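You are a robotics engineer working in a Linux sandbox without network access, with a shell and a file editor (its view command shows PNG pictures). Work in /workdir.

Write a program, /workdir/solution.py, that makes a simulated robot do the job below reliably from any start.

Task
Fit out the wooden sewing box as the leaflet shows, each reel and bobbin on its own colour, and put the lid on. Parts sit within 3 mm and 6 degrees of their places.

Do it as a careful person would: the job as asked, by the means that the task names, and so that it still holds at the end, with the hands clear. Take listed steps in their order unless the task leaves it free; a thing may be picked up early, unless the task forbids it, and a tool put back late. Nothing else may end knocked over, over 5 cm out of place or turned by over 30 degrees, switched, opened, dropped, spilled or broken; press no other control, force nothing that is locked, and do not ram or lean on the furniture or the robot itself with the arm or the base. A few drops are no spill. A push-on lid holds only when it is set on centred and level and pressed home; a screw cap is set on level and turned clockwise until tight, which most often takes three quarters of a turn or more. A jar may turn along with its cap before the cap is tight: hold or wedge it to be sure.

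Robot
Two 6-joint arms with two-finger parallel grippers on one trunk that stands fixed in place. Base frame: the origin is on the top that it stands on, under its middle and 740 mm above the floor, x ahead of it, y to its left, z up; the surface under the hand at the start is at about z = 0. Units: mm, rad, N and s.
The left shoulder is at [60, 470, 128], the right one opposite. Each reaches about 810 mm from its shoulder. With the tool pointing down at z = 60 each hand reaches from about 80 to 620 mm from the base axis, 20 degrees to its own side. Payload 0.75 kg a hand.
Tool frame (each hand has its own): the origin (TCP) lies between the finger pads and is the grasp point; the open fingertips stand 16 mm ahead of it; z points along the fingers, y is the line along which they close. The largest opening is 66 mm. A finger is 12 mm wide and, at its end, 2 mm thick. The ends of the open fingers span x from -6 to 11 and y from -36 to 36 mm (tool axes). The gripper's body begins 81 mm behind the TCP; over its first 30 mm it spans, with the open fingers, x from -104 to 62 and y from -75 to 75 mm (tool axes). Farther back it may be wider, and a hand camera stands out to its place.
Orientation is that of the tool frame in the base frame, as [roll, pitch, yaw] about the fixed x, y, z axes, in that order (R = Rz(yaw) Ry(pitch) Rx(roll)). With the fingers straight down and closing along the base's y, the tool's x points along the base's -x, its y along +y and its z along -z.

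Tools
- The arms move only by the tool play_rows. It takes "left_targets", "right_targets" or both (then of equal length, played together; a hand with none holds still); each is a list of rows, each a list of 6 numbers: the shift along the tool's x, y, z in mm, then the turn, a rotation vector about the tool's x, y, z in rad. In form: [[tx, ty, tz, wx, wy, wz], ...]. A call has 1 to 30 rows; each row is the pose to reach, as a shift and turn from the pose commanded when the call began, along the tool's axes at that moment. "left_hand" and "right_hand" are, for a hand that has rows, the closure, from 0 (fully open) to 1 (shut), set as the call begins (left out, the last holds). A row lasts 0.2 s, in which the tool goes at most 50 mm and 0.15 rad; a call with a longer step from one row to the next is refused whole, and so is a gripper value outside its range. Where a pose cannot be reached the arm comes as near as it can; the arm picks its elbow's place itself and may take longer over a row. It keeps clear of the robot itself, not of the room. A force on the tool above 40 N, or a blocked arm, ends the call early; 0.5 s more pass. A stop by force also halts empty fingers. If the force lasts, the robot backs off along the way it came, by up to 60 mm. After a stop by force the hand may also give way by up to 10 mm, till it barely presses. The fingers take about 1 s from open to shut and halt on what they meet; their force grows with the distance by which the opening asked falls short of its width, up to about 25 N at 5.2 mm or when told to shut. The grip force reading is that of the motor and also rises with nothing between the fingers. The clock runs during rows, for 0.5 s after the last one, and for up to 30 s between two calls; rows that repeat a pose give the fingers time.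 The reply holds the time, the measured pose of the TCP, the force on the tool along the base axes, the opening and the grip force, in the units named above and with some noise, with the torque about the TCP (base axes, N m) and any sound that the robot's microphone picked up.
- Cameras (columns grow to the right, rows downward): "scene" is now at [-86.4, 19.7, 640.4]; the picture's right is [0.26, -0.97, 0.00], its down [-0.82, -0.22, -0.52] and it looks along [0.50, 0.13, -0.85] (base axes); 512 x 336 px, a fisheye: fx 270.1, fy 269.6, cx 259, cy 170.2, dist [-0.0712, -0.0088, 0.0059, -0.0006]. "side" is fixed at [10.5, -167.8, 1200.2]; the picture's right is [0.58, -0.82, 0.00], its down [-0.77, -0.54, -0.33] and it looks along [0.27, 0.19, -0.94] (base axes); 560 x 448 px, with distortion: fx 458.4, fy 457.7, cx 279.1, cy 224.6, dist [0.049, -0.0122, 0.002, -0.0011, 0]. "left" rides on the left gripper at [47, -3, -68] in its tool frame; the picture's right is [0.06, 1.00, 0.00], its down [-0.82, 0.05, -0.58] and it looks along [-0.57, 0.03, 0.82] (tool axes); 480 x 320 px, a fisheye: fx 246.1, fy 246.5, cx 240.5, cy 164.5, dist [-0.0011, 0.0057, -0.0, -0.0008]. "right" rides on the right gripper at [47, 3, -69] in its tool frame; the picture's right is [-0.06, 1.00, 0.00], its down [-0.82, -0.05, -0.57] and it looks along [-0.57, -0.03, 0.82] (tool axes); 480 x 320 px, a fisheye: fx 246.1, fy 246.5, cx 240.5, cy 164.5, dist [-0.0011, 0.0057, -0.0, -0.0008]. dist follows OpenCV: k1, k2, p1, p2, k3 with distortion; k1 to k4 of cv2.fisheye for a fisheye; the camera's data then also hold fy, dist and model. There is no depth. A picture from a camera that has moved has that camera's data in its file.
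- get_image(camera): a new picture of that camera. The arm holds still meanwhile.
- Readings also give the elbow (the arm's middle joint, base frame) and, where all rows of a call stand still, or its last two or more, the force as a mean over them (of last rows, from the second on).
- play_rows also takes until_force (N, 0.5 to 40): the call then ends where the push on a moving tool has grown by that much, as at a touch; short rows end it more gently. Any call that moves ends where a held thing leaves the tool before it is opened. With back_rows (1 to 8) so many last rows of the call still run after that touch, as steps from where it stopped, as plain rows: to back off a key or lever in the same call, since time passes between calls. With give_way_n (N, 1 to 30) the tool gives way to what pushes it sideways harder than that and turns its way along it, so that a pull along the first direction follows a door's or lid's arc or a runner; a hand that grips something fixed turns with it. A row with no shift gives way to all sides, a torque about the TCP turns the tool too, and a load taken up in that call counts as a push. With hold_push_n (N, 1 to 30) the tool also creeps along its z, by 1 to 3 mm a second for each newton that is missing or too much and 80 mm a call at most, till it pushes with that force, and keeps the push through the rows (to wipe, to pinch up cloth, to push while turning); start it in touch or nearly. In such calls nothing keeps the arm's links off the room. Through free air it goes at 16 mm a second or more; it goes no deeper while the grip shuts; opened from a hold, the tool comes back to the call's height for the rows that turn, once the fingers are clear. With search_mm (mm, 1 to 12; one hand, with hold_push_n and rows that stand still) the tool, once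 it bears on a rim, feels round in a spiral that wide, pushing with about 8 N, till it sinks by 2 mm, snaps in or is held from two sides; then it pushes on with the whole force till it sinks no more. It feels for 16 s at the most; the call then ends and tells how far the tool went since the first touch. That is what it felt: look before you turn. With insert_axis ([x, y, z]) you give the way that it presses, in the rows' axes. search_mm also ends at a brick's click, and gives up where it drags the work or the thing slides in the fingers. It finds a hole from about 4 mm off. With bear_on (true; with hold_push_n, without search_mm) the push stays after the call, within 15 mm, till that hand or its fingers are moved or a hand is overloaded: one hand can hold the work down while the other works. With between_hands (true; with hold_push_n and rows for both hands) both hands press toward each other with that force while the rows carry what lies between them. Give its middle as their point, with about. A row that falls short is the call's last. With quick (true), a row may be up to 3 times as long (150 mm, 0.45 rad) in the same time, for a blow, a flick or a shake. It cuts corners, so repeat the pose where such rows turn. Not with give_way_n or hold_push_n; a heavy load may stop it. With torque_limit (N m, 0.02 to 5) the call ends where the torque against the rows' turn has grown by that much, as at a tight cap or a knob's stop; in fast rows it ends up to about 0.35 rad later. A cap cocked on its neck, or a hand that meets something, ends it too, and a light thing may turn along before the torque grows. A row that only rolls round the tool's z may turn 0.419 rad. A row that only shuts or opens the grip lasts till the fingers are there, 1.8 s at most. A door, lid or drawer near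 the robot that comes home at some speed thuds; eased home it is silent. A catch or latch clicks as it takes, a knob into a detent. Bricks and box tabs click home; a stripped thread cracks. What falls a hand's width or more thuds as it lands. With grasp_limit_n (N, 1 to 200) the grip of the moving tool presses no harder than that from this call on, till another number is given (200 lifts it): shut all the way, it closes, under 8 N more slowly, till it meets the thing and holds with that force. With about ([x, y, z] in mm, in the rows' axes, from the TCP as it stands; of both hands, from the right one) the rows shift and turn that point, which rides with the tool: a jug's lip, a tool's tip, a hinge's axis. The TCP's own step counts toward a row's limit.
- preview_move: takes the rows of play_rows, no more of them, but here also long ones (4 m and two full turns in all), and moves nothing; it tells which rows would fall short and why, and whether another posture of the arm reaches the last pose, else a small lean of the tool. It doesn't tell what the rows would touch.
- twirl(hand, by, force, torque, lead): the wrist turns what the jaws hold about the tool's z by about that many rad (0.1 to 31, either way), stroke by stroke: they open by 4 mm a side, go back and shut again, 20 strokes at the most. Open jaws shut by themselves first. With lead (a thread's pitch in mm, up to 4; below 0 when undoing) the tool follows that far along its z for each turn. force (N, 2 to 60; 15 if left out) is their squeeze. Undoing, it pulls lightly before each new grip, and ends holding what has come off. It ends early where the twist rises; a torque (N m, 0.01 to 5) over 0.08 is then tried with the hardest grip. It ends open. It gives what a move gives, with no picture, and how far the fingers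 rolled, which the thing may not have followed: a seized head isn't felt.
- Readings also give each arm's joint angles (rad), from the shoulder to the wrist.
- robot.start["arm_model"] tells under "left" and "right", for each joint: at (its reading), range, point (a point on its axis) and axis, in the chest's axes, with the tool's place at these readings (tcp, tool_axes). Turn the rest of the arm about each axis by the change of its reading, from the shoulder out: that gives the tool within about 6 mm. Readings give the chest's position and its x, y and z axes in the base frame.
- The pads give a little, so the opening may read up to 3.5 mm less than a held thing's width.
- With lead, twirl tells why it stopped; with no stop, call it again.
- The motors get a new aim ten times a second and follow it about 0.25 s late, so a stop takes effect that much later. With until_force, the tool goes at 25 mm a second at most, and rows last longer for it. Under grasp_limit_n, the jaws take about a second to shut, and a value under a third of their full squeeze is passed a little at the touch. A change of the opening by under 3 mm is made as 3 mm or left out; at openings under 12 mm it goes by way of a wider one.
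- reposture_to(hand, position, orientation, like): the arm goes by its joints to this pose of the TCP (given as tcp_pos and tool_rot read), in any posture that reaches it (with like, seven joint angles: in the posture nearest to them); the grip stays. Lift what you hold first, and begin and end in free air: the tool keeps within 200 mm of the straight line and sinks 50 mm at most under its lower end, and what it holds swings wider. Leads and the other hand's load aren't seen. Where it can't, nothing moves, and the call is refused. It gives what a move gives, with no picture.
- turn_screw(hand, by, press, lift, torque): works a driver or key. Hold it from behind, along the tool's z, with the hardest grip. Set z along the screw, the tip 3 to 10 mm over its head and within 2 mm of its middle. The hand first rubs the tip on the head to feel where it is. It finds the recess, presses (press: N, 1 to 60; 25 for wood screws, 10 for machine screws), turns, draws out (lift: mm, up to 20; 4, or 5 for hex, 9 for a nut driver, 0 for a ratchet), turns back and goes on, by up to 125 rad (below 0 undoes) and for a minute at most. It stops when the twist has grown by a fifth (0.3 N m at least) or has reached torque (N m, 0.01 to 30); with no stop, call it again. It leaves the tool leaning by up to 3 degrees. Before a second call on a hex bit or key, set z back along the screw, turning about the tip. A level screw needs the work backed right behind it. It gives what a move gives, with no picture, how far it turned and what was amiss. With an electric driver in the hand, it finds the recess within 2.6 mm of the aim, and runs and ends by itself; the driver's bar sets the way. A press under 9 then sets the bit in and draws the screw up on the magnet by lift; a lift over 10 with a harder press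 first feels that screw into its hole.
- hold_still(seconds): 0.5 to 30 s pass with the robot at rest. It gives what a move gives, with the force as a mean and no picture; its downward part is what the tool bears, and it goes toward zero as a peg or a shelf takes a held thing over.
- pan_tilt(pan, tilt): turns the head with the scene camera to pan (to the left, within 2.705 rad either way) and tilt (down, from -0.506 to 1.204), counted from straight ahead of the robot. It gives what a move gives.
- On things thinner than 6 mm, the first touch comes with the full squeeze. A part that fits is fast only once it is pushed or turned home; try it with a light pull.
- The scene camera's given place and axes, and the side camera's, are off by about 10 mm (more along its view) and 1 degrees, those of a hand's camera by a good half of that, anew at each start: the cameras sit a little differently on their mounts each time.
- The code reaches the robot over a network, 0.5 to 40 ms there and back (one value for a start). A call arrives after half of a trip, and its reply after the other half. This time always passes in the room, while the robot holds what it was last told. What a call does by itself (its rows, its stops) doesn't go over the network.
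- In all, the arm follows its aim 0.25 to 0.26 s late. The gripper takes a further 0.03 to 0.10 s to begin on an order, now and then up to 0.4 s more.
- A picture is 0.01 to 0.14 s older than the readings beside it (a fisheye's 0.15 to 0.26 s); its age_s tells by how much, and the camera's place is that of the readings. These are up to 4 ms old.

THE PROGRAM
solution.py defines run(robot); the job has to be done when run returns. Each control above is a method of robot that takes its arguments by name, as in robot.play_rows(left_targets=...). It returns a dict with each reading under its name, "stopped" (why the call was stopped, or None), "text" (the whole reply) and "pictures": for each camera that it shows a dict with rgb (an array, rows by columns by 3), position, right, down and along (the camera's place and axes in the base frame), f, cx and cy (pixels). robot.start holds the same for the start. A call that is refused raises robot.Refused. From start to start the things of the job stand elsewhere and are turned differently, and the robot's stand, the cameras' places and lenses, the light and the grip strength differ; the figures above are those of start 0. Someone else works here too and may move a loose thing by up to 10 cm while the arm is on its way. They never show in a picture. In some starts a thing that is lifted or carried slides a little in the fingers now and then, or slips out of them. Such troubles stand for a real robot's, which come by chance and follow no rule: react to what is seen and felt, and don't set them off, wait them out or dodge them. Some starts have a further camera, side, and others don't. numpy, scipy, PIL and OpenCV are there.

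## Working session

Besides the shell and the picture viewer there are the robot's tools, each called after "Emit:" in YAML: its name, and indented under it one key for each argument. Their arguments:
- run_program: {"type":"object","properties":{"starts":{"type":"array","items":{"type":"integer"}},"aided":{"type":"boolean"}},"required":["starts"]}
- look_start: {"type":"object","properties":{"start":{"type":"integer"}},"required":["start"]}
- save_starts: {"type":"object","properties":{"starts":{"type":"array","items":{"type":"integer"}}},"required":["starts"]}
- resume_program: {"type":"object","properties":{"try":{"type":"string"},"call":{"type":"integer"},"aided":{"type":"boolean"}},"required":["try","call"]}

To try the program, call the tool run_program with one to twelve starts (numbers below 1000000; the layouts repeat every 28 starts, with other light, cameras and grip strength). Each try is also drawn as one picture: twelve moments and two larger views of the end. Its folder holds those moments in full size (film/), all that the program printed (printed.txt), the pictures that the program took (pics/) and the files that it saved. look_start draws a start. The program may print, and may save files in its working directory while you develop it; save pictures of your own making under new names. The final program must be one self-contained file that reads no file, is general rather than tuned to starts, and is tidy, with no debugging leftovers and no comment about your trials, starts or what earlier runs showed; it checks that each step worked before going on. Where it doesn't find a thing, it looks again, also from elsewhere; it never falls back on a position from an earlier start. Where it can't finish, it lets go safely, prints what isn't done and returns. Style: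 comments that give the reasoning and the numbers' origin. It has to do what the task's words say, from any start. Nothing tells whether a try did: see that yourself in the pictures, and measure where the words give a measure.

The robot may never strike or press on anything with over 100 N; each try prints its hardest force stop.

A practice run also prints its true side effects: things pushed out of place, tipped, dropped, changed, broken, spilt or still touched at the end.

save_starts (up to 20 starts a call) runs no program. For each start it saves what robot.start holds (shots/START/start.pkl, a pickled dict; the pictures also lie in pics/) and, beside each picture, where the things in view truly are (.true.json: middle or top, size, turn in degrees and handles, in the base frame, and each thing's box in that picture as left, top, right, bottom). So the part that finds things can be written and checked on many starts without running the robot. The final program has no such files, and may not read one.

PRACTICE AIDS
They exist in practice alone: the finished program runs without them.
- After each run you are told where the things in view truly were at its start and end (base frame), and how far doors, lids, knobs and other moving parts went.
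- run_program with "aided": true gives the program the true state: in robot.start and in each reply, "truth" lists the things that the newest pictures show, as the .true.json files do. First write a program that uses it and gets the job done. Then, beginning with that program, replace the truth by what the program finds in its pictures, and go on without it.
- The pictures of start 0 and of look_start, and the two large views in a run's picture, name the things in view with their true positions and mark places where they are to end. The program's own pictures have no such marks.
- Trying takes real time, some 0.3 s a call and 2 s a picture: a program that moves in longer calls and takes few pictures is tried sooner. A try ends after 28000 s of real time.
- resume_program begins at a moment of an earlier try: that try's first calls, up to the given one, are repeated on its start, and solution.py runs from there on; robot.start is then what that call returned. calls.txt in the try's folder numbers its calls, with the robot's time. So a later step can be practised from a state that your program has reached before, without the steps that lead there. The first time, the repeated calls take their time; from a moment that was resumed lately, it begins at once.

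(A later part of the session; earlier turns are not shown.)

Emit:
run_program:
  starts: [110,99,103,108,109,111,102,96,98,100,105,107]
  aided: true

```text
start 110: the program ran to its end; ended at 1472 s after 1445 calls; force stops 0; side effects: none; picture: runs/034_start110/film.png
truly, at the start (base frame, mm): wooden sewing box middle [314.0, 13.0, 34.0], turned -95.0 degrees; long divider middle [337.0, -269.0, 30.0], turned 4.0 degrees; short divider middle [335.0, -237.0, 30.0], turned 4.0 degrees; short divider middle [333.0, -205.0, 30.0], turned 4.0 degrees; red cotton reel middle [392.0, 374.0, 30.0], turned -42.0 degrees; red plastic bobbin middle [304.0, 215.0, 21.0], turned -90.0 degrees; blue cotton reel middle [187.0, 470.0, 14.0], turned -173.0 degrees; blue plastic bobbin middle [304.0, 395.0, 21.0], turned -90.0 degrees; green cotton reel middle [441.0, 199.0, 14.0], turned -84.0 degrees; green plastic bobbin middle [304.0, 335.0, 21.0], turned -90.0 degrees; yellow cotton reel middle [488.0, 237.0, 22.0], turned -4.0 degrees; yellow plastic bobbin middle [304.0, 275.0, 21.0], turned -90.0 degrees; pincushion middle [11.0, 280.0, 18.0], turned 155.0 degrees; round tape measure middle [567.0, 249.0, 11.0], turned 19.0 degrees; silver thimble middle [390.0, 464.0, 11.0], turned 16.0 degrees; needle case middle [270.0, 259.0, 33.0], turned 174.0 degrees
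truly, at the end (base frame, mm): wooden sewing box middle [315.0, 12.0, 34.0], turned -95.0 degrees; long divider middle [315.0, 12.0, 32.0], turned 85.0 degrees; short divider middle [310.0, -32.0, 32.0], turned -5.0 degrees; short divider middle [319.0, 56.0, 32.0], turned 175.0 degrees; red cotton reel middle [368.0, 116.0, 32.0], turned -121.0 degrees; red plastic bobbin middle [379.0, 25.0, 44.0], turned 55.0 degrees; blue cotton reel middle [348.0, -100.0, 32.0], turned 32.0 degrees; blue plastic bobbin middle [338.0, -9.0, 44.0], turned 9.0 degrees; green cotton reel middle [352.0, -60.0, 32.0], turned -64.0 degrees; green plastic bobbin middle [341.0, 29.0, 44.0], turned -170.0 degrees; yellow cotton reel middle [365.0, 76.0, 32.0], turned 6.0 degrees; yellow plastic bobbin middle [375.0, -13.0, 44.0], turned 38.0 degrees; pincushion middle [280.0, 102.0, 28.0], turned -123.0 degrees; round tape measure middle [263.0, -72.0, 21.0], turned -104.0 degrees; silver thimble middle [273.0, 36.0, 41.0], turned -34.0 degrees; needle case middle [269.0, -4.0, 35.0], turned 126.0 degrees
The box is fitted out and its lid is on.
cpu 143 pictures 247

start 99: the program ran to its end; ended at 2087 s after 2049 calls; force stops 0; side effects: none; picture: runs/034_start99/film.png
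truly, at the start (base frame, mm): wooden sewing box middle [339.0, 39.0, 34.0], turned -88.0 degrees; long divider middle [277.0, -205.0, 30.0], turned 2.0 degrees; short divider middle [276.0, -173.0, 30.0], turned 2.0 degrees; short divider middle [275.0, -142.0, 30.0], turned 2.0 degrees; red cotton reel middle [462.0, 285.0, 14.0], turned -92.0 degrees; red plastic bobbin middle [343.0, 250.0, 21.0], turned -88.0 degrees; blue cotton reel middle [191.0, 343.0, 14.0], turned 91.0 degrees; blue plastic bobbin middle [337.0, 430.0, 21.0], turned -88.0 degrees; green cotton reel middle [457.0, 510.0, 22.0], turned 155.0 degrees; green plastic bobbin middle [339.0, 370.0, 21.0], turned -88.0 degrees; yellow cotton reel middle [475.0, 66.0, 22.0], turned -73.0 degrees; yellow plastic bobbin middle [341.0, 310.0, 21.0], turned -88.0 degrees; pincushion middle [177.0, 554.0, 18.0], turned -102.0 degrees; round tape measure middle [229.0, 241.0, 19.0], turned 48.0 degrees; silver thimble middle [491.0, 210.0, 11.0], turned 178.0 degrees; needle case middle [505.0, 304.0, 25.0], turned -123.0 degrees
truly, at the end (base frame, mm): wooden sewing box middle [338.0, 41.0, 34.0], turned -89.0 degrees; long divider middle [338.0, 41.0, 32.0], turned 91.0 degrees; short divider middle [339.0, -4.0, 32.0], turned 1.0 degrees; short divider middle [337.0, 85.0, 32.0], turned -179.0 degrees; red cotton reel middle [380.0, 150.0, 32.0], turned -124.0 degrees; red plastic bobbin middle [401.0, 61.0, 44.0], turned -86.0 degrees; blue cotton reel middle [385.0, -66.0, 32.0], turned -47.0 degrees; blue plastic bobbin middle [364.0, 22.0, 44.0], turned -175.0 degrees; green cotton reel middle [384.0, -27.0, 32.0], turned 54.0 degrees; green plastic bobbin middle [363.0, 60.0, 44.0],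 turned 178.0 degrees; yellow cotton reel middle [381.0, 110.0, 32.0], turned -136.0 degrees; yellow plastic bobbin middle [402.0, 23.0, 44.0], turned 34.0 degrees; pincushion middle [294.0, 127.0, 28.0], turned -35.0 degrees; round tape measure middle [297.0, -48.0, 21.0], turned -37.0 degrees; silver thimble middle [295.0, 60.0, 41.0], turned 148.0 degrees; needle case middle [294.0, 19.0, 35.0], turned 155.0 degrees
the short divider would not go in
the short divider would not go in
there is no room for the hand as it holds the short divider
there is no room for the hand as it holds the short divider
the arm was held back
the arm was held back
the arm was held back
the arm was held back
the arm was held back
The box is fitted out and its lid is on.
cpu 322 pictures 384

start 103: the program ran to its end; ended at 1322 s after 1211 calls; force stops 0; side effects: none; picture: runs/034_start103/film.png
truly, at the start (base frame, mm): wooden sewing box middle [325.0, 44.0, 34.0], turned -83.0 degrees; long divider middle [376.0, -211.0, 30.0], turned -5.0 degrees; short divider middle [379.0, -179.0, 30.0], turned -5.0 degrees; short divider middle [382.0, -147.0, 30.0], turned -5.0 degrees; red cotton reel middle [152.0, 314.0, 22.0], turned 168.0 degrees; red plastic bobbin middle [354.0, 265.0, 21.0], turned -90.0 degrees; blue cotton reel middle [363.0, 551.0, 22.0], turned 125.0 degrees; blue plastic bobbin middle [354.0, 445.0, 21.0], turned -90.0 degrees; green cotton reel middle [122.0, 161.0, 22.0], turned -55.0 degrees; green plastic bobbin middle [354.0, 385.0, 21.0], turned -90.0 degrees; yellow cotton reel middle [480.0, 315.0, 14.0], turned -92.0 degrees; yellow plastic bobbin middle [354.0, 325.0, 21.0], turned -90.0 degrees; pincushion middle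 [513.0, 443.0, 18.0], turned 122.0 degrees; round tape measure middle [239.0, 568.0, 11.0], turned 36.0 degrees; silver thimble middle [470.0, 158.0, 11.0], turned -85.0 degrees; needle case middle [276.0, 205.0, 9.0], turned 0.0 degrees
truly, at the end (base frame, mm): wooden sewing box middle [325.0, 44.0, 34.0], turned -83.0 degrees; long divider middle [325.0, 44.0, 32.0], turned 97.0 degrees; short divider middle [331.0, 1.0, 32.0], turned 7.0 degrees; short divider middle [320.0, 87.0, 32.0], turned -173.0 degrees; red cotton reel middle [355.0, 157.0, 32.0], turned 129.0 degrees; red plastic bobbin middle [385.0, 71.0, 44.0], turned -54.0 degrees; blue cotton reel middle [383.0, -57.0, 32.0], turned 25.0 degrees; blue plastic bobbin middle [352.0, 29.0, 44.0], turned -164.0 degrees; green cotton reel middle [377.0, -18.0, 32.0], turned -4.0 degrees; green plastic bobbin middle [347.0, 67.0, 44.0], turned -164.0 degrees; yellow cotton reel middle [359.0, 117.0, 32.0], turned -76.0 degrees; yellow plastic bobbin middle [390.0, 34.0, 44.0], turned 135.0 degrees; pincushion middle [271.0, 126.0, 28.0], turned 82.0 degrees; round tape measure middle [292.0, -49.0, 21.0], turned -120.0 degrees; silver thimble middle [279.0, 58.0, 41.0], turned -93.0 degrees; needle case middle [284.0, 18.0, 35.0], turned 26.0 degrees
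the tape measure has been moved
The box is fitted out and its lid is on.
cpu 114 pictures 234

start 108: the program ran to its end; ended at 1283 s after 1253 calls; force stops 0; side effects: none; picture: runs/034_start108/film.png
truly, at the start (base frame, mm): wooden sewing box middle [224.0, 55.0, 34.0], turned 91.0 degrees; long divider middle [304.0, -201.0, 30.0], turned 5.0 degrees; short divider middle [301.0, -169.0, 30.0], turned 5.0 degrees; short divider middle [299.0, -137.0, 30.0], turned 5.0 degrees; red cotton reel middle [388.0, 114.0, 22.0], turned 11.0 degrees; red plastic bobbin middle [354.0, 265.0, 21.0], turned -90.0 degrees; blue cotton reel middle [474.0, 271.0, 22.0], turned -70.0 degrees; blue plastic bobbin middle [354.0, 445.0, 21.0], turned -90.0 degrees; green cotton reel middle [443.0, 519.0, 14.0], turned -177.0 degrees; green plastic bobbin middle [354.0, 385.0, 21.0], turned -90.0 degrees; yellow cotton reel middle [494.0, 389.0, 22.0], turned 44.0 degrees; yellow plastic bobbin middle [354.0, 325.0, 21.0], turned -90.0 degrees; pincushion middle [220.0, 436.0, 21.0], turned 128.0 degrees; round tape measure middle [187.0, 290.0, 11.0], turned -143.0 degrees; silver thimble middle [436.0, 185.0, 11.0], turned -123.0 degrees; needle case middle [317.0, 387.0, 33.0], turned -65.0 degrees
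truly, at the end (base frame, mm): wooden sewing box middle [224.0, 55.0, 34.0], turned 91.0 degrees; long divider middle [224.0, 55.0, 32.0], turned 90.0 degrees; short divider middle [224.0, 99.0, 32.0], turned -179.0 degrees; short divider middle [224.0, 11.0, 32.0], turned -179.0 degrees; red cotton reel middle [181.0, -54.0, 32.0], turned -3.0 degrees; red plastic bobbin middle [161.0, 36.0, 44.0], turned 125.0 degrees; blue cotton reel middle [179.0, 162.0, 32.0], turned -129.0 degrees; blue plastic bobbin middle [199.0, 74.0, 44.0], turned -104.0 degrees; green cotton reel middle [179.0, 122.0, 32.0], turned -161.0 degrees; green plastic bobbin middle [199.0, 36.0, 44.0], turned 111.0 degrees; yellow cotton reel middle [180.0, -13.0, 32.0], turned -46.0 degrees; yellow plastic bobbin middle [160.0, 74.0, 44.0], turned -14.0 degrees; pincushion middle [267.0, -31.0, 28.0], turned -88.0 degrees; round tape measure middle [267.0, 145.0, 21.0], turned 10.0 degrees; silver thimble middle [268.0, 35.0, 41.0], turned -152.0 degrees; needle case middle [268.0, 76.0, 35.0], turned -146.0 degrees
The box is fitted out and its lid is on.
cpu 174 pictures 223

start 109: the program ran to its end; ended at 1148 s after 1136 calls; force stops 0; side effects: none; picture: runs/034_start109/film.png
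truly, at the start (base frame, mm): wooden sewing box middle [269.0, 24.0, 34.0], turned 172.0 degrees; long divider middle [300.0, -200.0, 30.0], turned -8.0 degrees; short divider middle [304.0, -168.0, 30.0], turned -8.0 degrees; short divider middle [309.0, -136.0, 30.0], turned -8.0 degrees; red cotton reel middle [199.0, 214.0, 22.0], turned 0.0 degrees; red plastic bobbin middle [354.0, 265.0, 21.0], turned -90.0 degrees; blue cotton reel middle [90.0, 257.0, 22.0], turned -27.0 degrees; blue plastic bobbin middle [354.0, 445.0, 21.0], turned -90.0 degrees; green cotton reel middle [603.0, 388.0, 22.0], turned 155.0 degrees; green plastic bobbin middle [354.0, 385.0, 21.0], turned -90.0 degrees; yellow cotton reel middle [457.0, 6.0, 22.0], turned -89.0 degrees; yellow plastic bobbin middle [354.0, 325.0, 21.0], turned -90.0 degrees; pincushion middle [364.0, 192.0, 18.0], turned -121.0 degrees; round tape measure middle [400.0, 541.0, 11.0], turned 40.0 degrees; silver thimble middle [214.0, 536.0, 11.0], turned -114.0 degrees; needle case middle [271.0, 174.0, 25.0], turned 120.0 degrees
truly, at the end (base frame, mm): wooden sewing box middle [269.0, 24.0, 34.0], turned 172.0 degrees; long divider middle [269.0, 24.0, 32.0], turned 172.0 degrees; short divider middle [226.0, 30.0, 32.0], turned 82.0 degrees; short divider middle [313.0, 18.0, 32.0], turned 82.0 degrees; red cotton reel middle [370.0, -35.0, 32.0], turned 36.0 degrees; red plastic bobbin middle [279.0, -41.0, 44.0], turned 43.0 degrees; blue cotton reel middle [156.0, -5.0, 32.0], turned -32.0 degrees; blue plastic bobbin middle [246.0, 2.0, 44.0], turned -154.0 degrees; green cotton reel middle [195.0, -10.0, 32.0], turned 43.0 degrees; green plastic bobbin middle [284.0, -4.0, 44.0], turned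 -49.0 degrees; yellow cotton reel middle [330.0, -29.0, 32.0], turned -85.0 degrees; yellow plastic bobbin middle [241.0, -36.0, 44.0], turned 34.0 degrees; pincushion middle [362.0, 54.0, 28.0], turned 147.0 degrees; round tape measure middle [189.0, 81.0, 21.0], turned 155.0 degrees; silver thimble middle [296.0, 64.0, 41.0], turned -122.0 degrees; needle case middle [255.0, 69.0, 35.0], turned -160.0 degrees
the green reel has been moved
The box is fitted out and its lid is on.
cpu 93 pictures 208

start 111: the program ran to its end; ended at 1234 s after 1267 calls; force stops 0; side effects: none; picture: runs/034_start111/film.png
truly, at the start (base frame, mm): wooden sewing box middle [282.0, 6.0, 34.0], turned 87.0 degrees; long divider middle [357.0, -254.0, 30.0], turned 5.0 degrees; short divider middle [355.0, -222.0, 30.0], turned 5.0 degrees; short divider middle [352.0, -190.0, 30.0], turned 5.0 degrees; red cotton reel middle [469.0, 224.0, 22.0], turned -34.0 degrees; red plastic bobbin middle [354.0, 215.0, 21.0], turned -90.0 degrees; blue cotton reel middle [179.0, 187.0, 22.0], turned 171.0 degrees; blue plastic bobbin middle [354.0, 395.0, 21.0], turned -90.0 degrees; green cotton reel middle [437.0, 98.0, 22.0], turned -78.0 degrees; green plastic bobbin middle [354.0, 335.0, 21.0], turned -90.0 degrees; yellow cotton reel middle [493.0, 386.0, 22.0], turned -130.0 degrees; yellow plastic bobbin middle [354.0, 275.0, 21.0], turned -90.0 degrees; pincushion middle [169.0, 358.0, 18.0], turned -85.0 degrees; round tape measure middle [307.0, 499.0, 11.0], turned -31.0 degrees; silver thimble middle [401.0, 506.0, 11.0], turned -90.0 degrees; needle case middle [123.0, 294.0, 25.0], turned 2.0 degrees
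truly, at the end (base frame, mm): wooden sewing box middle [282.0, 5.0, 34.0], turned 88.0 degrees; long divider middle [282.0, 6.0, 32.0], turned 88.0 degrees; short divider middle [284.0, 49.0, 32.0], turned -2.0 degrees; short divider middle [281.0, -39.0, 32.0], turned -2.0 degrees; red cotton reel middle [234.0, -101.0, 32.0], turned -113.0 degrees; red plastic bobbin middle [219.0, -11.0, 44.0], turned -79.0 degrees; blue cotton reel middle [243.0, 116.0, 32.0], turned 139.0 degrees; blue plastic bobbin middle [258.0, 25.0, 44.0], turned -145.0 degrees; green cotton reel middle [241.0, 75.0, 32.0], turned -143.0 degrees; green plastic bobbin middle [256.0, -13.0, 44.0], turned 166.0 degrees; yellow cotton reel middle [236.0, -60.0, 32.0], turned 141.0 degrees; yellow plastic bobbin middle [221.0, 27.0, 44.0], turned -51.0 degrees; pincushion middle [323.0, -84.0, 28.0], turned -154.0 degrees; round tape measure middle [329.0, 93.0, 21.0], turned -12.0 degrees; silver thimble middle [326.0, -18.0, 41.0], turned 147.0 degrees; needle case middle [327.0, 25.0, 35.0], turned 137.0 degrees
the red reel would not go in
The box is fitted out and its lid is on.
cpu 99 pictures 223

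start 102: the program ran to its end; ended at 1236 s after 1215 calls; force stops 0; side effects: none; picture: runs/034_start102/film.png
truly, at the start (base frame, mm): wooden sewing box middle [279.0, -9.0, 34.0], turned -90.0 degrees; long divider middle [309.0, -281.0, 30.0], turned -15.0 degrees; short divider middle [317.0, -250.0, 30.0], turned -15.0 degrees; short divider middle [325.0, -219.0, 30.0], turned -15.0 degrees; red cotton reel middle [100.0, 29.0, 22.0], turned -100.0 degrees; red plastic bobbin middle [304.0, 215.0, 21.0], turned -90.0 degrees; blue cotton reel middle [393.0, 221.0, 30.0], turned -126.0 degrees; blue plastic bobbin middle [304.0, 395.0, 21.0], turned -90.0 degrees; green cotton reel middle [246.0, 402.0, 30.0], turned -157.0 degrees; green plastic bobbin middle [304.0, 335.0, 21.0], turned -90.0 degrees; yellow cotton reel middle [396.0, 505.0, 22.0], turned 39.0 degrees; yellow plastic bobbin middle [304.0, 275.0, 21.0], turned -90.0 degrees; pincushion middle [64.0, 219.0, 18.0], turned 49.0 degrees; round tape measure middle [407.0, 335.0, 16.0], turned -64.0 degrees; silver thimble middle [94.0, 115.0, 11.0], turned 0.0 degrees; needle case middle [548.0, 218.0, 25.0], turned -34.0 degrees
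truly, at the end (base frame, mm): wooden sewing box middle [279.0, -9.0, 34.0], turned -90.0 degrees; long divider middle [279.0, -9.0, 32.0], turned 90.0 degrees; short divider middle [279.0, -54.0, 32.0], turned 0.0 degrees; short divider middle [279.0, 34.0, 32.0], turned 0.0 degrees; red cotton reel middle [323.0, 99.0, 32.0], turned 110.0 degrees; red plastic bobbin middle [342.0, 10.0, 44.0], turned -67.0 degrees; blue cotton reel middle [323.0, -117.0, 32.0], turned -180.0 degrees; blue plastic bobbin middle [304.0, -29.0, 44.0], turned 33.0 degrees; green cotton reel middle [323.0, -77.0, 32.0], turned -168.0 degrees; green plastic bobbin middle [304.0, 10.0, 44.0], turned 55.0 degrees; yellow cotton reel middle [323.0, 59.0, 32.0], turned 11.0 degrees; yellow plastic bobbin middle [342.0, -28.0, 44.0], turned -72.0 degrees; pincushion middle [235.0, 79.0, 28.0], turned -166.0 degrees; round tape measure middle [236.0, -98.0, 21.0], turned -143.0 degrees; silver thimble middle [236.0, 10.0, 41.0], turned 61.0 degrees; needle case middle [236.0, -30.0, 35.0], turned -151.0 degrees
The box is fitted out and its lid is on.
cpu 114 pictures 225

start 96: the program ran to its end; ended at 2008 s after 2423 calls; force stops 1, the hardest at 45 N; side effects: none; picture: runs/034_start96/film.png
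truly, at the start (base frame, mm): wooden sewing box middle [378.0, 55.0, 34.0], turned -80.0 degrees; long divider middle [252.0, -209.0, 30.0], turned 2.0 degrees; short divider middle [251.0, -177.0, 30.0], turned 2.0 degrees; short divider middle [250.0, -145.0, 30.0], turned 2.0 degrees; red cotton reel middle [136.0, 296.0, 22.0], turned -18.0 degrees; red plastic bobbin middle [354.0, 265.0, 21.0], turned -90.0 degrees; blue cotton reel middle [477.0, 286.0, 22.0], turned -166.0 degrees; blue plastic bobbin middle [354.0, 445.0, 21.0], turned -90.0 degrees; green cotton reel middle [312.0, 388.0, 30.0], turned -17.0 degrees; green plastic bobbin middle [354.0, 385.0, 21.0], turned -90.0 degrees; yellow cotton reel middle [568.0, 481.0, 22.0], turned 117.0 degrees; yellow plastic bobbin middle [354.0, 325.0, 21.0], turned -90.0 degrees; pincushion middle [518.0, 360.0, 18.0], turned 150.0 degrees; round tape measure middle [135.0, 171.0, 11.0], turned 57.0 degrees; silver thimble middle [229.0, 25.0, 11.0], turned 106.0 degrees; needle case middle [203.0, 486.0, 25.0], turned -54.0 degrees
truly, at the end (base frame, mm): wooden sewing box middle [363.0, 55.0, 34.0], turned -76.0 degrees; long divider middle [363.0, 55.0, 32.0], turned -77.0 degrees; short divider middle [374.0, 13.0, 32.0], turned -166.0 degrees; short divider middle [353.0, 98.0, 32.0], turned 14.0 degrees; red cotton reel middle [381.0, 171.0, 32.0], turned 95.0 degrees; red plastic bobbin middle [420.0, 89.0, 44.0], turned -36.0 degrees; blue cotton reel middle [431.0, -39.0, 32.0], turned 153.0 degrees; blue plastic bobbin middle [392.0, 43.0, 44.0], turned -166.0 degrees; green cotton reel middle [422.0, -1.0, 32.0], turned -67.0 degrees; green plastic bobbin middle [383.0, 80.0, 44.0],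 turned -135.0 degrees; yellow cotton reel middle [390.0, 132.0, 32.0], turned 45.0 degrees; yellow plastic bobbin middle [429.0, 52.0, 44.0], turned -113.0 degrees; pincushion middle [302.0, 130.0, 28.0], turned 113.0 degrees; round tape measure middle [341.0, -40.0, 21.0], turned 89.0 degrees; silver thimble middle [316.0, 64.0, 41.0], turned 16.0 degrees; needle case middle [326.0, 25.0, 35.0], turned 41.0 degrees
stopped in row 5 (right hand): the held thing left the tool; the commanded pose is now the measured one
the other hand can't take the short divider
the lid would not go in
there is no room for the hand as it holds the lid
there is no room for the hand as it holds the lid
there is no room for the hand as it holds the lid
stopped in row 6 (right hand): the force on the tool passed its limit at 45 N (the readings are from after the stop); the commanded pose is now the measured one
Not done: lid
cpu 138 pictures 413

start 98: the program ran to its end; ended at 1114 s after 979 calls; force stops 0; side effects: none; picture: runs/034_start98/film.png
truly, at the start (base frame, mm): wooden sewing box middle [262.0, 41.0, 34.0], turned -82.0 degrees; long divider middle [364.0, -207.0, 30.0], turned 0.0 degrees; short divider middle [364.0, -175.0, 30.0], turned 0.0 degrees; short divider middle [364.0, -143.0, 30.0], turned 0.0 degrees; red cotton reel middle [557.0, 317.0, 22.0], turned 7.0 degrees; red plastic bobbin middle [336.0, 285.0, 21.0], turned -90.0 degrees; blue cotton reel middle [462.0, 363.0, 14.0], turned 89.0 degrees; blue plastic bobbin middle [334.0, 465.0, 21.0], turned -90.0 degrees; green cotton reel middle [346.0, 556.0, 22.0], turned -73.0 degrees; green plastic bobbin middle [335.0, 405.0, 21.0], turned -90.0 degrees; yellow cotton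 reel middle [427.0, 162.0, 22.0], turned -140.0 degrees; yellow plastic bobbin middle [335.0, 345.0, 21.0], turned -90.0 degrees; pincushion middle [268.0, 520.0, 21.0], turned 76.0 degrees; round tape measure middle [216.0, 282.0, 18.0], turned -91.0 degrees; silver thimble middle [230.0, 394.0, 19.0], turned -14.0 degrees; needle case middle [177.0, 223.0, 25.0], turned -38.0 degrees
truly, at the end (base frame, mm): wooden sewing box middle [283.0, 38.0, 34.0], turned -85.0 degrees; long divider middle [283.0, 38.0, 32.0], turned 95.0 degrees; short divider middle [364.0, -177.0, 30.0], turned 0.0 degrees; short divider middle [469.0, 232.0, 6.0], turned -76.0 degrees; red cotton reel middle [557.0, 317.0, 22.0], turned 7.0 degrees; red plastic bobbin middle [336.0, 285.0, 21.0], turned -90.0 degrees; blue cotton reel middle [462.0, 363.0, 14.0], turned 89.0 degrees; blue plastic bobbin middle [334.0, 465.0, 21.0], turned -90.0 degrees; green cotton reel middle [346.0, 556.0, 22.0], turned -73.0 degrees; green plastic bobbin middle [335.0, 405.0, 21.0], turned -90.0 degrees; yellow cotton reel middle [427.0, 162.0, 22.0], turned -140.0 degrees; yellow plastic bobbin middle [335.0, 345.0, 21.0], turned -90.0 degrees; pincushion middle [268.0, 520.0, 21.0], turned 76.0 degrees; round tape measure middle [216.0, 282.0, 18.0], turned -91.0 degrees; silver thimble middle [230.0, 394.0, 19.0], turned -14.0 degrees; needle case middle [177.0, 223.0, 25.0], turned -38.0 degrees
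the short divider would not go in
there is no room for the hand as it holds the short divider
there is no room for the hand as it holds the short divider
there is no room for the hand as it holds the short divider
Not done: short divider, short divider, yellow reel, green reel, blue reel, red reel, yellow bobbin, green bobbin, blue bobbin, red bobbin, tape measure, needle case, thimble, pincushion, lid
cpu 203 pictures 218

start 100: the program ran to its end; ended at 1258 s after 1291 calls; force stops 0; side effects: none; picture: runs/034_start100/film.png
truly, at the start (base frame, mm): wooden sewing box middle [305.0, 16.0, 34.0], turned 0.0 degrees; long divider middle [312.0, -205.0, 30.0], turned 21.0 degrees; short divider middle [300.0, -175.0, 30.0], turned 21.0 degrees; short divider middle [289.0, -146.0, 30.0], turned 21.0 degrees; red cotton reel middle [493.0, 210.0, 22.0], turned 78.0 degrees; red plastic bobbin middle [354.0, 215.0, 21.0], turned -90.0 degrees; blue cotton reel middle [570.0, 365.0, 22.0], turned 91.0 degrees; blue plastic bobbin middle [354.0, 395.0, 21.0], turned -90.0 degrees; green cotton reel middle [342.0, 511.0, 22.0], turned 170.0 degrees; green plastic bobbin middle [354.0, 335.0, 21.0], turned -90.0 degrees; yellow cotton reel middle [198.0, 182.0, 22.0], turned 19.0 degrees; yellow plastic bobbin middle [354.0, 275.0, 21.0], turned -90.0 degrees; pincushion middle [260.0, 426.0, 26.0], turned 127.0 degrees; round tape measure middle [381.0, 160.0, 15.0], turned 164.0 degrees; silver thimble middle [433.0, 263.0, 19.0], turned -53.0 degrees; needle case middle [414.0, 455.0, 9.0], turned -1.0 degrees
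truly, at the end (base frame, mm): wooden sewing box middle [305.0, 16.0, 34.0], turned 0.0 degrees; long divider middle [305.0, 16.0, 32.0], turned 0.0 degrees; short divider middle [349.0, 16.0, 32.0], turned 90.0 degrees; short divider middle [261.0, 16.0, 32.0], turned 90.0 degrees; red cotton reel middle [196.0, 60.0, 32.0], turned -72.0 degrees; red plastic bobbin middle [285.0, 79.0, 44.0], turned -138.0 degrees; blue cotton reel middle [412.0, 61.0, 32.0], turned 106.0 degrees; blue plastic bobbin middle [324.0, 41.0, 44.0], turned -103.0 degrees; green cotton reel middle [372.0, 61.0, 32.0], turned -130.0 degrees; green plastic bobbin middle [285.0, 41.0, 44.0], turned -89.0 degrees; yellow cotton reel middle [236.0, 60.0, 32.0], turned 79.0 degrees; yellow plastic bobbin middle [323.0, 79.0, 44.0], turned -166.0 degrees; pincushion middle [217.0, -27.0, 28.0], turned 29.0 degrees; round tape measure middle [394.0, -28.0, 21.0], turned -147.0 degrees; silver thimble middle [286.0, -28.0, 41.0], turned -22.0 degrees; needle case middle [325.0, -28.0, 35.0], turned -152.0 degrees
The box is fitted out and its lid is on.
cpu 118 pictures 250

start 105: the program ran to its end; ended at 1148 s after 1080 calls; force stops 0; side effects: none; picture: runs/034_start105/film.png
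truly, at the start (base frame, mm): wooden sewing box middle [246.0, 42.0, 34.0], turned -167.0 degrees; long divider middle [324.0, -207.0, 30.0], turned 2.0 degrees; short divider middle [322.0, -175.0, 30.0], turned 2.0 degrees; short divider middle [321.0, -143.0, 30.0], turned 2.0 degrees; red cotton reel middle [467.0, 344.0, 22.0], turned 151.0 degrees; red plastic bobbin middle [354.0, 265.0, 21.0], turned -90.0 degrees; blue cotton reel middle [119.0, 204.0, 22.0], turned 90.0 degrees; blue plastic bobbin middle [354.0, 445.0, 21.0], turned -90.0 degrees; green cotton reel middle [553.0, 462.0, 22.0], turned -17.0 degrees; green plastic bobbin middle [354.0, 385.0, 21.0], turned -90.0 degrees; yellow cotton reel middle [491.0, 210.0, 22.0], turned 103.0 degrees; yellow plastic bobbin middle [354.0, 325.0, 21.0], turned -90.0 degrees; pincushion middle [231.0, 461.0, 23.0], turned 66.0 degrees; round tape measure middle [165.0, 346.0, 11.0], turned 47.0 degrees; silver thimble middle [341.0, 204.0, 9.0], turned 179.0 degrees; needle case middle [292.0, 392.0, 33.0], turned -153.0 degrees
truly, at the end (base frame, mm): wooden sewing box middle [246.0, 43.0, 34.0], turned -167.0 degrees; long divider middle [246.0, 43.0, 32.0], turned -167.0 degrees; short divider middle [203.0, 33.0, 32.0], turned 103.0 degrees; short divider middle [289.0, 53.0, 32.0], turned 103.0 degrees; red cotton reel middle [361.0, 24.0, 32.0], turned 175.0 degrees; red plastic bobbin middle [279.0, -14.0, 44.0], turned -90.0 degrees; blue cotton reel middle [151.0, -25.0, 32.0], turned 44.0 degrees; blue plastic bobbin middle [233.0, 14.0, 44.0], turned -76.0 degrees; green cotton reel middle [190.0, -16.0, 32.0], turned 178.0 degrees; green plastic bobbin middle [270.0, 23.0, 44.0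], turned -154.0 degrees; yellow cotton reel middle [323.0, 15.0, 32.0], turned 145.0 degrees; yellow plastic bobbin middle [242.0, -23.0, 44.0], turned -64.0 degrees; pincushion middle [322.0, 105.0, 28.0], turned -58.0 degrees; round tape measure middle [150.0, 66.0, 21.0], turned 107.0 degrees; silver thimble middle [257.0, 90.0, 41.0], turned -154.0 degrees; needle case middle [217.0, 81.0, 35.0], turned 55.0 degrees
The box is fitted out and its lid is on.
cpu 93 pictures 199

start 107: the program ran to its end; ended at 1291 s after 1285 calls; force stops 0; side effects: none; picture: runs/034_start107/film.png
truly, at the start (base frame, mm): wooden sewing box middle [217.0, 45.0, 34.0], turned -91.0 degrees; long divider middle [330.0, -217.0, 30.0], turned 17.0 degrees; short divider middle [320.0, -186.0, 30.0], turned 17.0 degrees; short divider middle [311.0, -156.0, 30.0], turned 17.0 degrees; red cotton reel middle [436.0, 169.0, 22.0], turned -74.0 degrees; red plastic bobbin middle [354.0, 265.0, 21.0], turned -90.0 degrees; blue cotton reel middle [292.0, 208.0, 14.0], turned 180.0 degrees; blue plastic bobbin middle [354.0, 445.0, 21.0], turned -90.0 degrees; green cotton reel middle [406.0, 355.0, 30.0], turned -1.0 degrees; green plastic bobbin middle [354.0, 385.0, 21.0], turned -90.0 degrees; yellow cotton reel middle [313.0, 397.0, 30.0], turned -175.0 degrees; yellow plastic bobbin middle [354.0, 325.0, 21.0], turned -90.0 degrees; pincushion middle [117.0, 296.0, 18.0], turned -158.0 degrees; round tape measure middle [343.0, 550.0, 11.0], turned -178.0 degrees; silver thimble middle [214.0, 439.0, 11.0], turned -144.0 degrees; needle case middle [343.0, 166.0, 25.0], turned 89.0 degrees
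truly, at the end (base frame, mm): wooden sewing box middle [217.0, 45.0, 34.0], turned -92.0 degrees; long divider middle [217.0, 45.0, 32.0], turned 88.0 degrees; short divider middle [216.0, 1.0, 32.0], turned 178.0 degrees; short divider middle [219.0, 89.0, 32.0], turned 178.0 degrees; red cotton reel middle [264.0, 151.0, 32.0], turned -127.0 degrees; red plastic bobbin middle [281.0, 63.0, 44.0], turned -38.0 degrees; blue cotton reel middle [259.0, -64.0, 32.0], turned -58.0 degrees; blue plastic bobbin middle [242.0, 25.0, 44.0], turned -81.0 degrees; green cotton reel middle [260.0, -24.0, 32.0], turned -22.0 degrees; green plastic bobbin middle [243.0, 63.0, 44.0], turned 119.0 degrees; yellow cotton reel middle [263.0, 112.0, 32.0], turned 106.0 degrees; yellow plastic bobbin middle [280.0, 24.0, 44.0], turned -154.0 degrees; pincushion middle [176.0, 132.0, 28.0], turned -175.0 degrees; round tape measure middle [172.0, -41.0, 21.0], turned 20.0 degrees; silver thimble middle [174.0, 65.0, 41.0], turned 125.0 degrees; needle case middle [173.0, 26.0, 35.0], turned 145.0 degrees
the arm was held back
The box is fitted out and its lid is on.
cpu 99 pictures 233
```

```bash
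cd /workdir; awk '/== short divider/{c++} c>=1' runs/034_start98/notes.txt | grep -v "check \|large \|over " | cut -c1-170 | head -130
```

```text
 48 == short divider right hand 6.76 [ 361.5 -145.3    8. ] 0.00
 49 refit short divider 102 0.66 [-1.4 -0.6 -0.3]
 50 refit short divider 101 0.62 [-1.5 -0.  -1. ]
 50 grasp [ 0.1 -0.4 -0.8] 3.00
 51 load 23 0.83 0.83 [-0.9 -0.1 -0.2  0.4  0.5 -0.1] w 3.00
 51 stands [(143, (0.81)), (143, (0.81))]
 52 load 26 0.96 0.96 [-0.   0.2  0.  -0.2  0.   0. ] w 3.00
 53 refit short divider 96 0.76 [ 1.1  0.1 -0.7]
 54 refit short divider 35 0.91 [ 0.3 -0.1 -0.2]
 54 grasp [-0.3  0.5 -5.8] 3.00
 55 load 57 0.53 0.53 [-0.2  0.2 -0.6 -0.3 -0.1  0. ] w 3.00
 55 spin 1.94 [1.9]
 56 load 53 0.45 0.76 [-1.6  0.3 -1.9 -0.3 -1.1 -0.1] w 3.00
 57 helper 0.82
 59 load 191 0.64 0.64 [-0.7 -0.4 -0.7  0.2  0.9 -0.1] w 3.00
 59 arrive [(780, (0.88)), (907, (0.81))]
 61 load 203 0.65 0.65 [-0.   0.1 -0.  -0.1  0.  -0. ] w 3.00
 61 off [-0.1 -0.6 62.7] [-0.2 -0.  -0.1] [ 0.2 -0.7  2.6]
 63 load 201 0.74 0.74 [ 2.9 -0.  -2.2  0.2  7.   0.3] w 3.00
 63 off [ 1.9  0.2 48.7] [ 0.3 -7.  -0.4] [-1.1 -2.1  3.9]
 65 load 200 0.70 0.70 [ 0.6 -0.  -0.5 -0.1  0.9 -0.1] w 3.00
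 65 off [ 1.6 -0.5 63.6] [-0.2 -0.9  0.1] [ 0.2 -1.1  2.9]
 67 load 200 0.73 0.73 [ 3.2  0.  -3.1  0.1  8.   0. ] w 3.00
 67 off [ 3.   0.3 47.8] [-0.  -8.1 -0.2] [ 0.7 -2.5  3.9]
 69 load 199 0.62 0.62 [ 0.4  0.1 -0.4 -0.1  0.3 -0. ] w 3.00
 69 off [ 0.9 -0.2 63. ] [-0.4 -0.4  0.2] [ 1.2 -2.5  2.9]
 71 load 196 0.71 0.71 [ 2.3 -0.  -3.   0.3  7.1  0.2] w 3.10
 71 off [ 2.5  0.4 49.3] [ 0.3 -7.2 -0.2] [ 2.5 -2.5  4. ]
 73 load 195 0.62 0.62 [ 0.1  0.1 -0.4 -0.3  0.2 -0.2] w 3.00
 73 off [ 1.  -1.3 62.7] [-0.3 -0.3  0.5] [ 0.3 -1.7  3.2]
 75 load 193 0.73 0.73 [ 2.2 -0.  -3.8  0.3  8.2  0.5] w 3.10
 75 off [ 0.3  0.2 47.4] [ 0.  -8.  -0.4] [-2.8 -5.4  4.7]
 77 load 197 0.61 0.61 [-0.4  0.2 -0.4 -0.6  0.4 -0.5] w 3.00
 77 off [ 2.4  0.2 62.7] [-0.5 -0.4  0.8] [ 0.7 -2.1  2.7]
 79 load 187 0.65 0.65 [ 0.5 -0.  -1.   0.4  2.1  0.2] w 3.00
 79 off [-1.1 -0.2 47.7] [ 0.2 -1.9 -0.3] [-4.1 -3.2  4.8]
 81 load 190 0.64 0.64 [-0.   0.  -0.  -0.3 -0.2 -0.3] w 3.00
 81 off [ 1.2 -1.3 63.2] [-0.4 -0.1  0.5] [ 2.1 -1.6  3.1]
 83 load 183 0.68 0.68 [ 0.3  0.1 -1.2  0.1  2.3  0.2] w 3.00
 83 off [-1.3  0.4 46.3] [-0.3 -1.9 -0.1] [-5.  -1.7  0.6]
 85 load 180 0.67 0.67 [-0.  -0.  -0.3  0.1  0.8  0.1] w 3.00
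 85 off [-1.5  0.2 40.4] [-0.2 -1.6  0.1] [-8.7  2.4  1.3]
 85 off [-1.5  0.2 40.4] [-0.2 -1.6  0.1] [-8.7  2.4  1.3]
 87 load 142 0.89 0.89 [ 0.3  0.2 -0.7  0.5  0.   0.4] w 3.10
 87 off [-2.3 -0.9 11.4] [-0.6  0.1  0.3] [-1.4  2.9 20.5]
 89 load 134 0.83 0.83 [ 0.1 -0.2  0.3 -0.4  0.2 -0.4] w 3.10
 89 off [-1.6 -0.1 12.3] [-0.4 -0.   0.2] [-4.8  1.8 14.3]
 91 load 128 0.77 0.77 [ 0.  -0.1 -0.2 -0.1 -0.1 -0.1] w 3.10
 91 off [-1.3 -0.3 12.7] [-0.   0.3  0.1] [-9.7 12.2 13.9]
 93 load 131 0.82 0.82 [-0.4  0.1  0.9  0.2 -0.5  0.2] w 3.10
 93 off [-1.6 -0.1 12. ] [-0.8  0.   0.1] [-6.9  4.7 -0.3]
 95 load 186 0.60 0.60 [-0.3  0.1 -0.  -0.3 -0.3 -0.2] w 3.00
 95 off [ 0.6  0.4 62.6] [-0.3 -0.2  0.5] [ 1.  -1.4  2.3]
 97 load 179 0.69 0.69 [ 0.4 -0.1 -1.3  0.3  2.8  0.1] w 3.00
 97 off [-1.2 -0.5 45.2] [ 0.1 -2.8 -0.1] [-1.7 -4.   3.5]
 99 load 174 0.69 0.69 [ 0.2 -0.1 -0.7  0.2  1.5 -0. ] w 3.10
 99 off [-0.8 -0.3 44.2] [-0.3 -2.9  0. ] [-5.6  0.5  5.4]
101 load 177 0.64 0.64 [-0.2 -0.1  0.2 -0.5 -0.2 -0. ] w 3.00
101 off [ 1.7 -1.6 65.8] [-0.9 -0.6  0.4] [0.3 0.8 2.1]
103 load 176 0.68 0.68 [-0.   0.1 -0.3  0.2  0.4  0.1] w 3.10
103 off [-1.3 -0.3 48.1] [ 0.3 -0.2 -0.1] [-8.8  5.   3.1]
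105 load 160 0.66 0.66 [ 0.1 -0.1 -0.6  0.1  1.   0. ] w 3.10
105 off [-0.8 -0.3 41.1] [-0.1 -1.1 -0.2] [-5.4  3.2  5.8]
105 off [-0.8 -0.3 41.1] [-0.1 -1.1 -0.2] [-5.4  3.2  5.8]
107 load 118 0.81 0.81 [ 0.7  0.1 -1.2  0.1  0.4  0.2] w 3.00
107 off [-1.  -0.5 15.5] [-0.2 -0.1  0.4] [-5.1  2.3 19.4]
109 load 113 0.84 0.84 [ 0.2 -0.1  0.1 -0.3  0.4 -0.3] w 3.10
109 off [-0.5 -0.2 15.7] [-0.1 -0.3 -0.1] [-5.   4.  18.4]
111 load 120 0.85 0.85 [-0.6 -0.   0.7  0.1 -0.5 -0.1] w 3.10
111 off [-0.8 -0.3 18.3] [-0.4  0.2 -0. ] [-0.5  0.2  0.4]
113 load 121 0.77 0.77 [-0.3  0.1  0.2 -0.  -0.3  0. ] w 3.10
113 off [-1.1 -0.2 23.1] [-0.4 -0.1  0. ] [-6.3  6.8  0.6]
115 load 176 0.68 0.68 [ 0.  -0.1  0.4 -0.2  0.2  0.1] w 3.00
115 off [-0.1  1.  62.5] [-0.4 -0.5  0.2] [ 1.  -1.3  2.5]
117 load 166 0.75 0.75 [-0.1  0.  -0.3  0.1  0.5 -0.1] w 3.00
117 off [-0.9 -0.4 49.6] [-0.  -0.4 -0.3] [-1.8 -2.4  5.9]
119 load 146 0.77 0.77 [ 0.1 -0.  -1.4  0.3  2.7  0.1] w 3.00
119 off [-0.6 -0.2 41.4] [ 0.1 -2.8 -0.2] [-5.1  0.1  5.8]
119 off [-0.6 -0.2 41.4] [ 0.1 -2.8 -0.2] [-5.1  0.1  5.8]
121 load 97 0.81 0.81 [ 0.2  0.1 -0.3  0.1  0.5  0.2] w 3.10
121 off [-1.1 -0.4 17.2] [-0.4 -0.3 -0.1] [-4.7  4.9 20.5]
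123 load 99 0.82 0.82 [ 0.  -0.  -0.2 -0.1 -0.2 -0.1] w 3.00
123 off [-1.1 -0.4 17.7] [0.1 0.2 0.1] [-12.8  12.5   9.8]
125 load 106 0.83 0.83 [ 0.   0.   0.5  0.  -1.  -0. ] w 3.10
125 off [-0.9 -0.5 19.1] [-0.3  0.7  0.1] [-4.   2.2  0.9]
127 load 107 0.81 0.81 [-0.6  0.1  0.2  0.  -0.2  0. ] w 3.10
127 off [-1.1 -0.5 22.1] [-0.4 -0.3  0.1] [-1.1 -1.1 -0.9]
129 load 164 0.67 0.67 [ 0.4 -0.2  0.5 -0.4  0.2 -0. ] w 3.00
129 off [ 1.   0.6 63. ] [-0.5 -0.5  0.2] [ 2.  -2.4  3.2]
131 load 155 0.71 0.71 [-0.2  0.1 -0.5  0.2  0.3 -0. ] w 3.00
131 off [-1.1 -0.1 46.6] [ 0.1 -0.2 -0.2] [ 1.8 -3.5  2.5]
133 load 147 0.75 0.75 [ 0.1 -0.  -0.2  0.1  0.1  0. ] w 3.00
133 off [-1.1 -0.1 41.8] [-0.3 -0.3 -0.1] [-1.6 -1.4  3.5]
133 off [-1.1 -0.1 41.8] [-0.3 -0.3 -0.1] [-1.6 -1.4  3.5]
135 load 103 0.73 0.73 [ 0.5 -0.1 -0.5 -0.   0.6  0. ] w 3.10
135 off [-0.7  0.  16.9] [-0.8 -0.7  0.4] [ 1.5 -0.7 20.4]
137 load 97 0.77 0.77 [-0.2  0.1 -0.2  0.1  0.   0. ] w 3.10
137 off [-0.6 -0.6 17.6] [-0.7 -0.   0.3] [-3.1  7.2 27. ]
139 load 102 0.76 0.76 [-0.2 -0.1  0.4 -0.3  0.1 -0.2] w 3.00
139 off [-1.1 -0.6 17.7] [-0.1  0.1  0. ] [-9.5 10.9 11.8]
141 load 104 0.79 0.79 [-0.2  0.1  0.   0.1 -0.7 -0.1] w 3.00
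141 off [-1.  -0.5 19.9] [-0.1  0.3  0.1] [-2.6  3.4 -0.6]
141 TROUBLE the short divider would not go in
142 load 33 0.42 0.42 [ 0.  -0.   0.  -0.1  0.   0. ] w 3.00
142 spin inf [inf]
142 TROUBLE there is no room for the hand as it holds the short divider
143 load 32 0.38 0.60 [-1.2  0.1 -2.2  0.9 -0.  -0.1] w 3.00
143 spin inf [inf]
143 TROUBLE there is no room for the hand as it holds the short divider
144 load 25 0.44 0.68 [-0.5  0.  -0.6  0.  -5.7 -0.8] w 3.00
144 spin inf [inf]
144 TROUBLE there is no room for the hand as it holds the short divider
145 load 36 0.11 0.67 [-0.1 -0.   0.   0.  -0.5 -0. ] w 3.00
145 spin 0.17 [0.2]
146 load 60 0.35 0.71 [ 2.2 -0.2  2.4 -0.4  6.3  1.1] w 3.00
147 == short divider left seat 1.65 [460. 220.   0.] 0.00
148 refit short divider 80 0.06 [4.  2.6 0. ]
152 fallen 0.93 (array([446.1, 223.8,  13.1]), (1.7699352729345639))
152 == short divider left hand 21.84 [446.1 223.8  13.1] 1.77
153 refit short divider 38 0.26 [2.5 0.5 0.1]
153 found needle case 0.63 [173. 221.   8.] 1.58
157 fallen 0.90 (array([446.5, 223.8,  10.9]), (1.7432976180304898))
157 == short divider left hand 23.35 [446.5 223.8  10.9] 1.74
158 refit short divider 38 0.16 [ 0.9 -0.4 -0.2]
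162 fallen 0.89 (array([446.7, 223.9,  10.8]), (1.7487244333972851))
162 == short divider left hand 24.50 [446.7 223.9  10.8] 1.75
163 refit short divider 39 0.15 [ 1.9 -0.1  0.1]
167 fallen 0.92 (array([446.4, 223.8,  11.1]), (1.7371296806513397))
167 == short divider left hand 23.02 [446.4 223.8  11.1] 1.74
168 refit short divider 40 0.20 [1.3 1.6 0.1]
```

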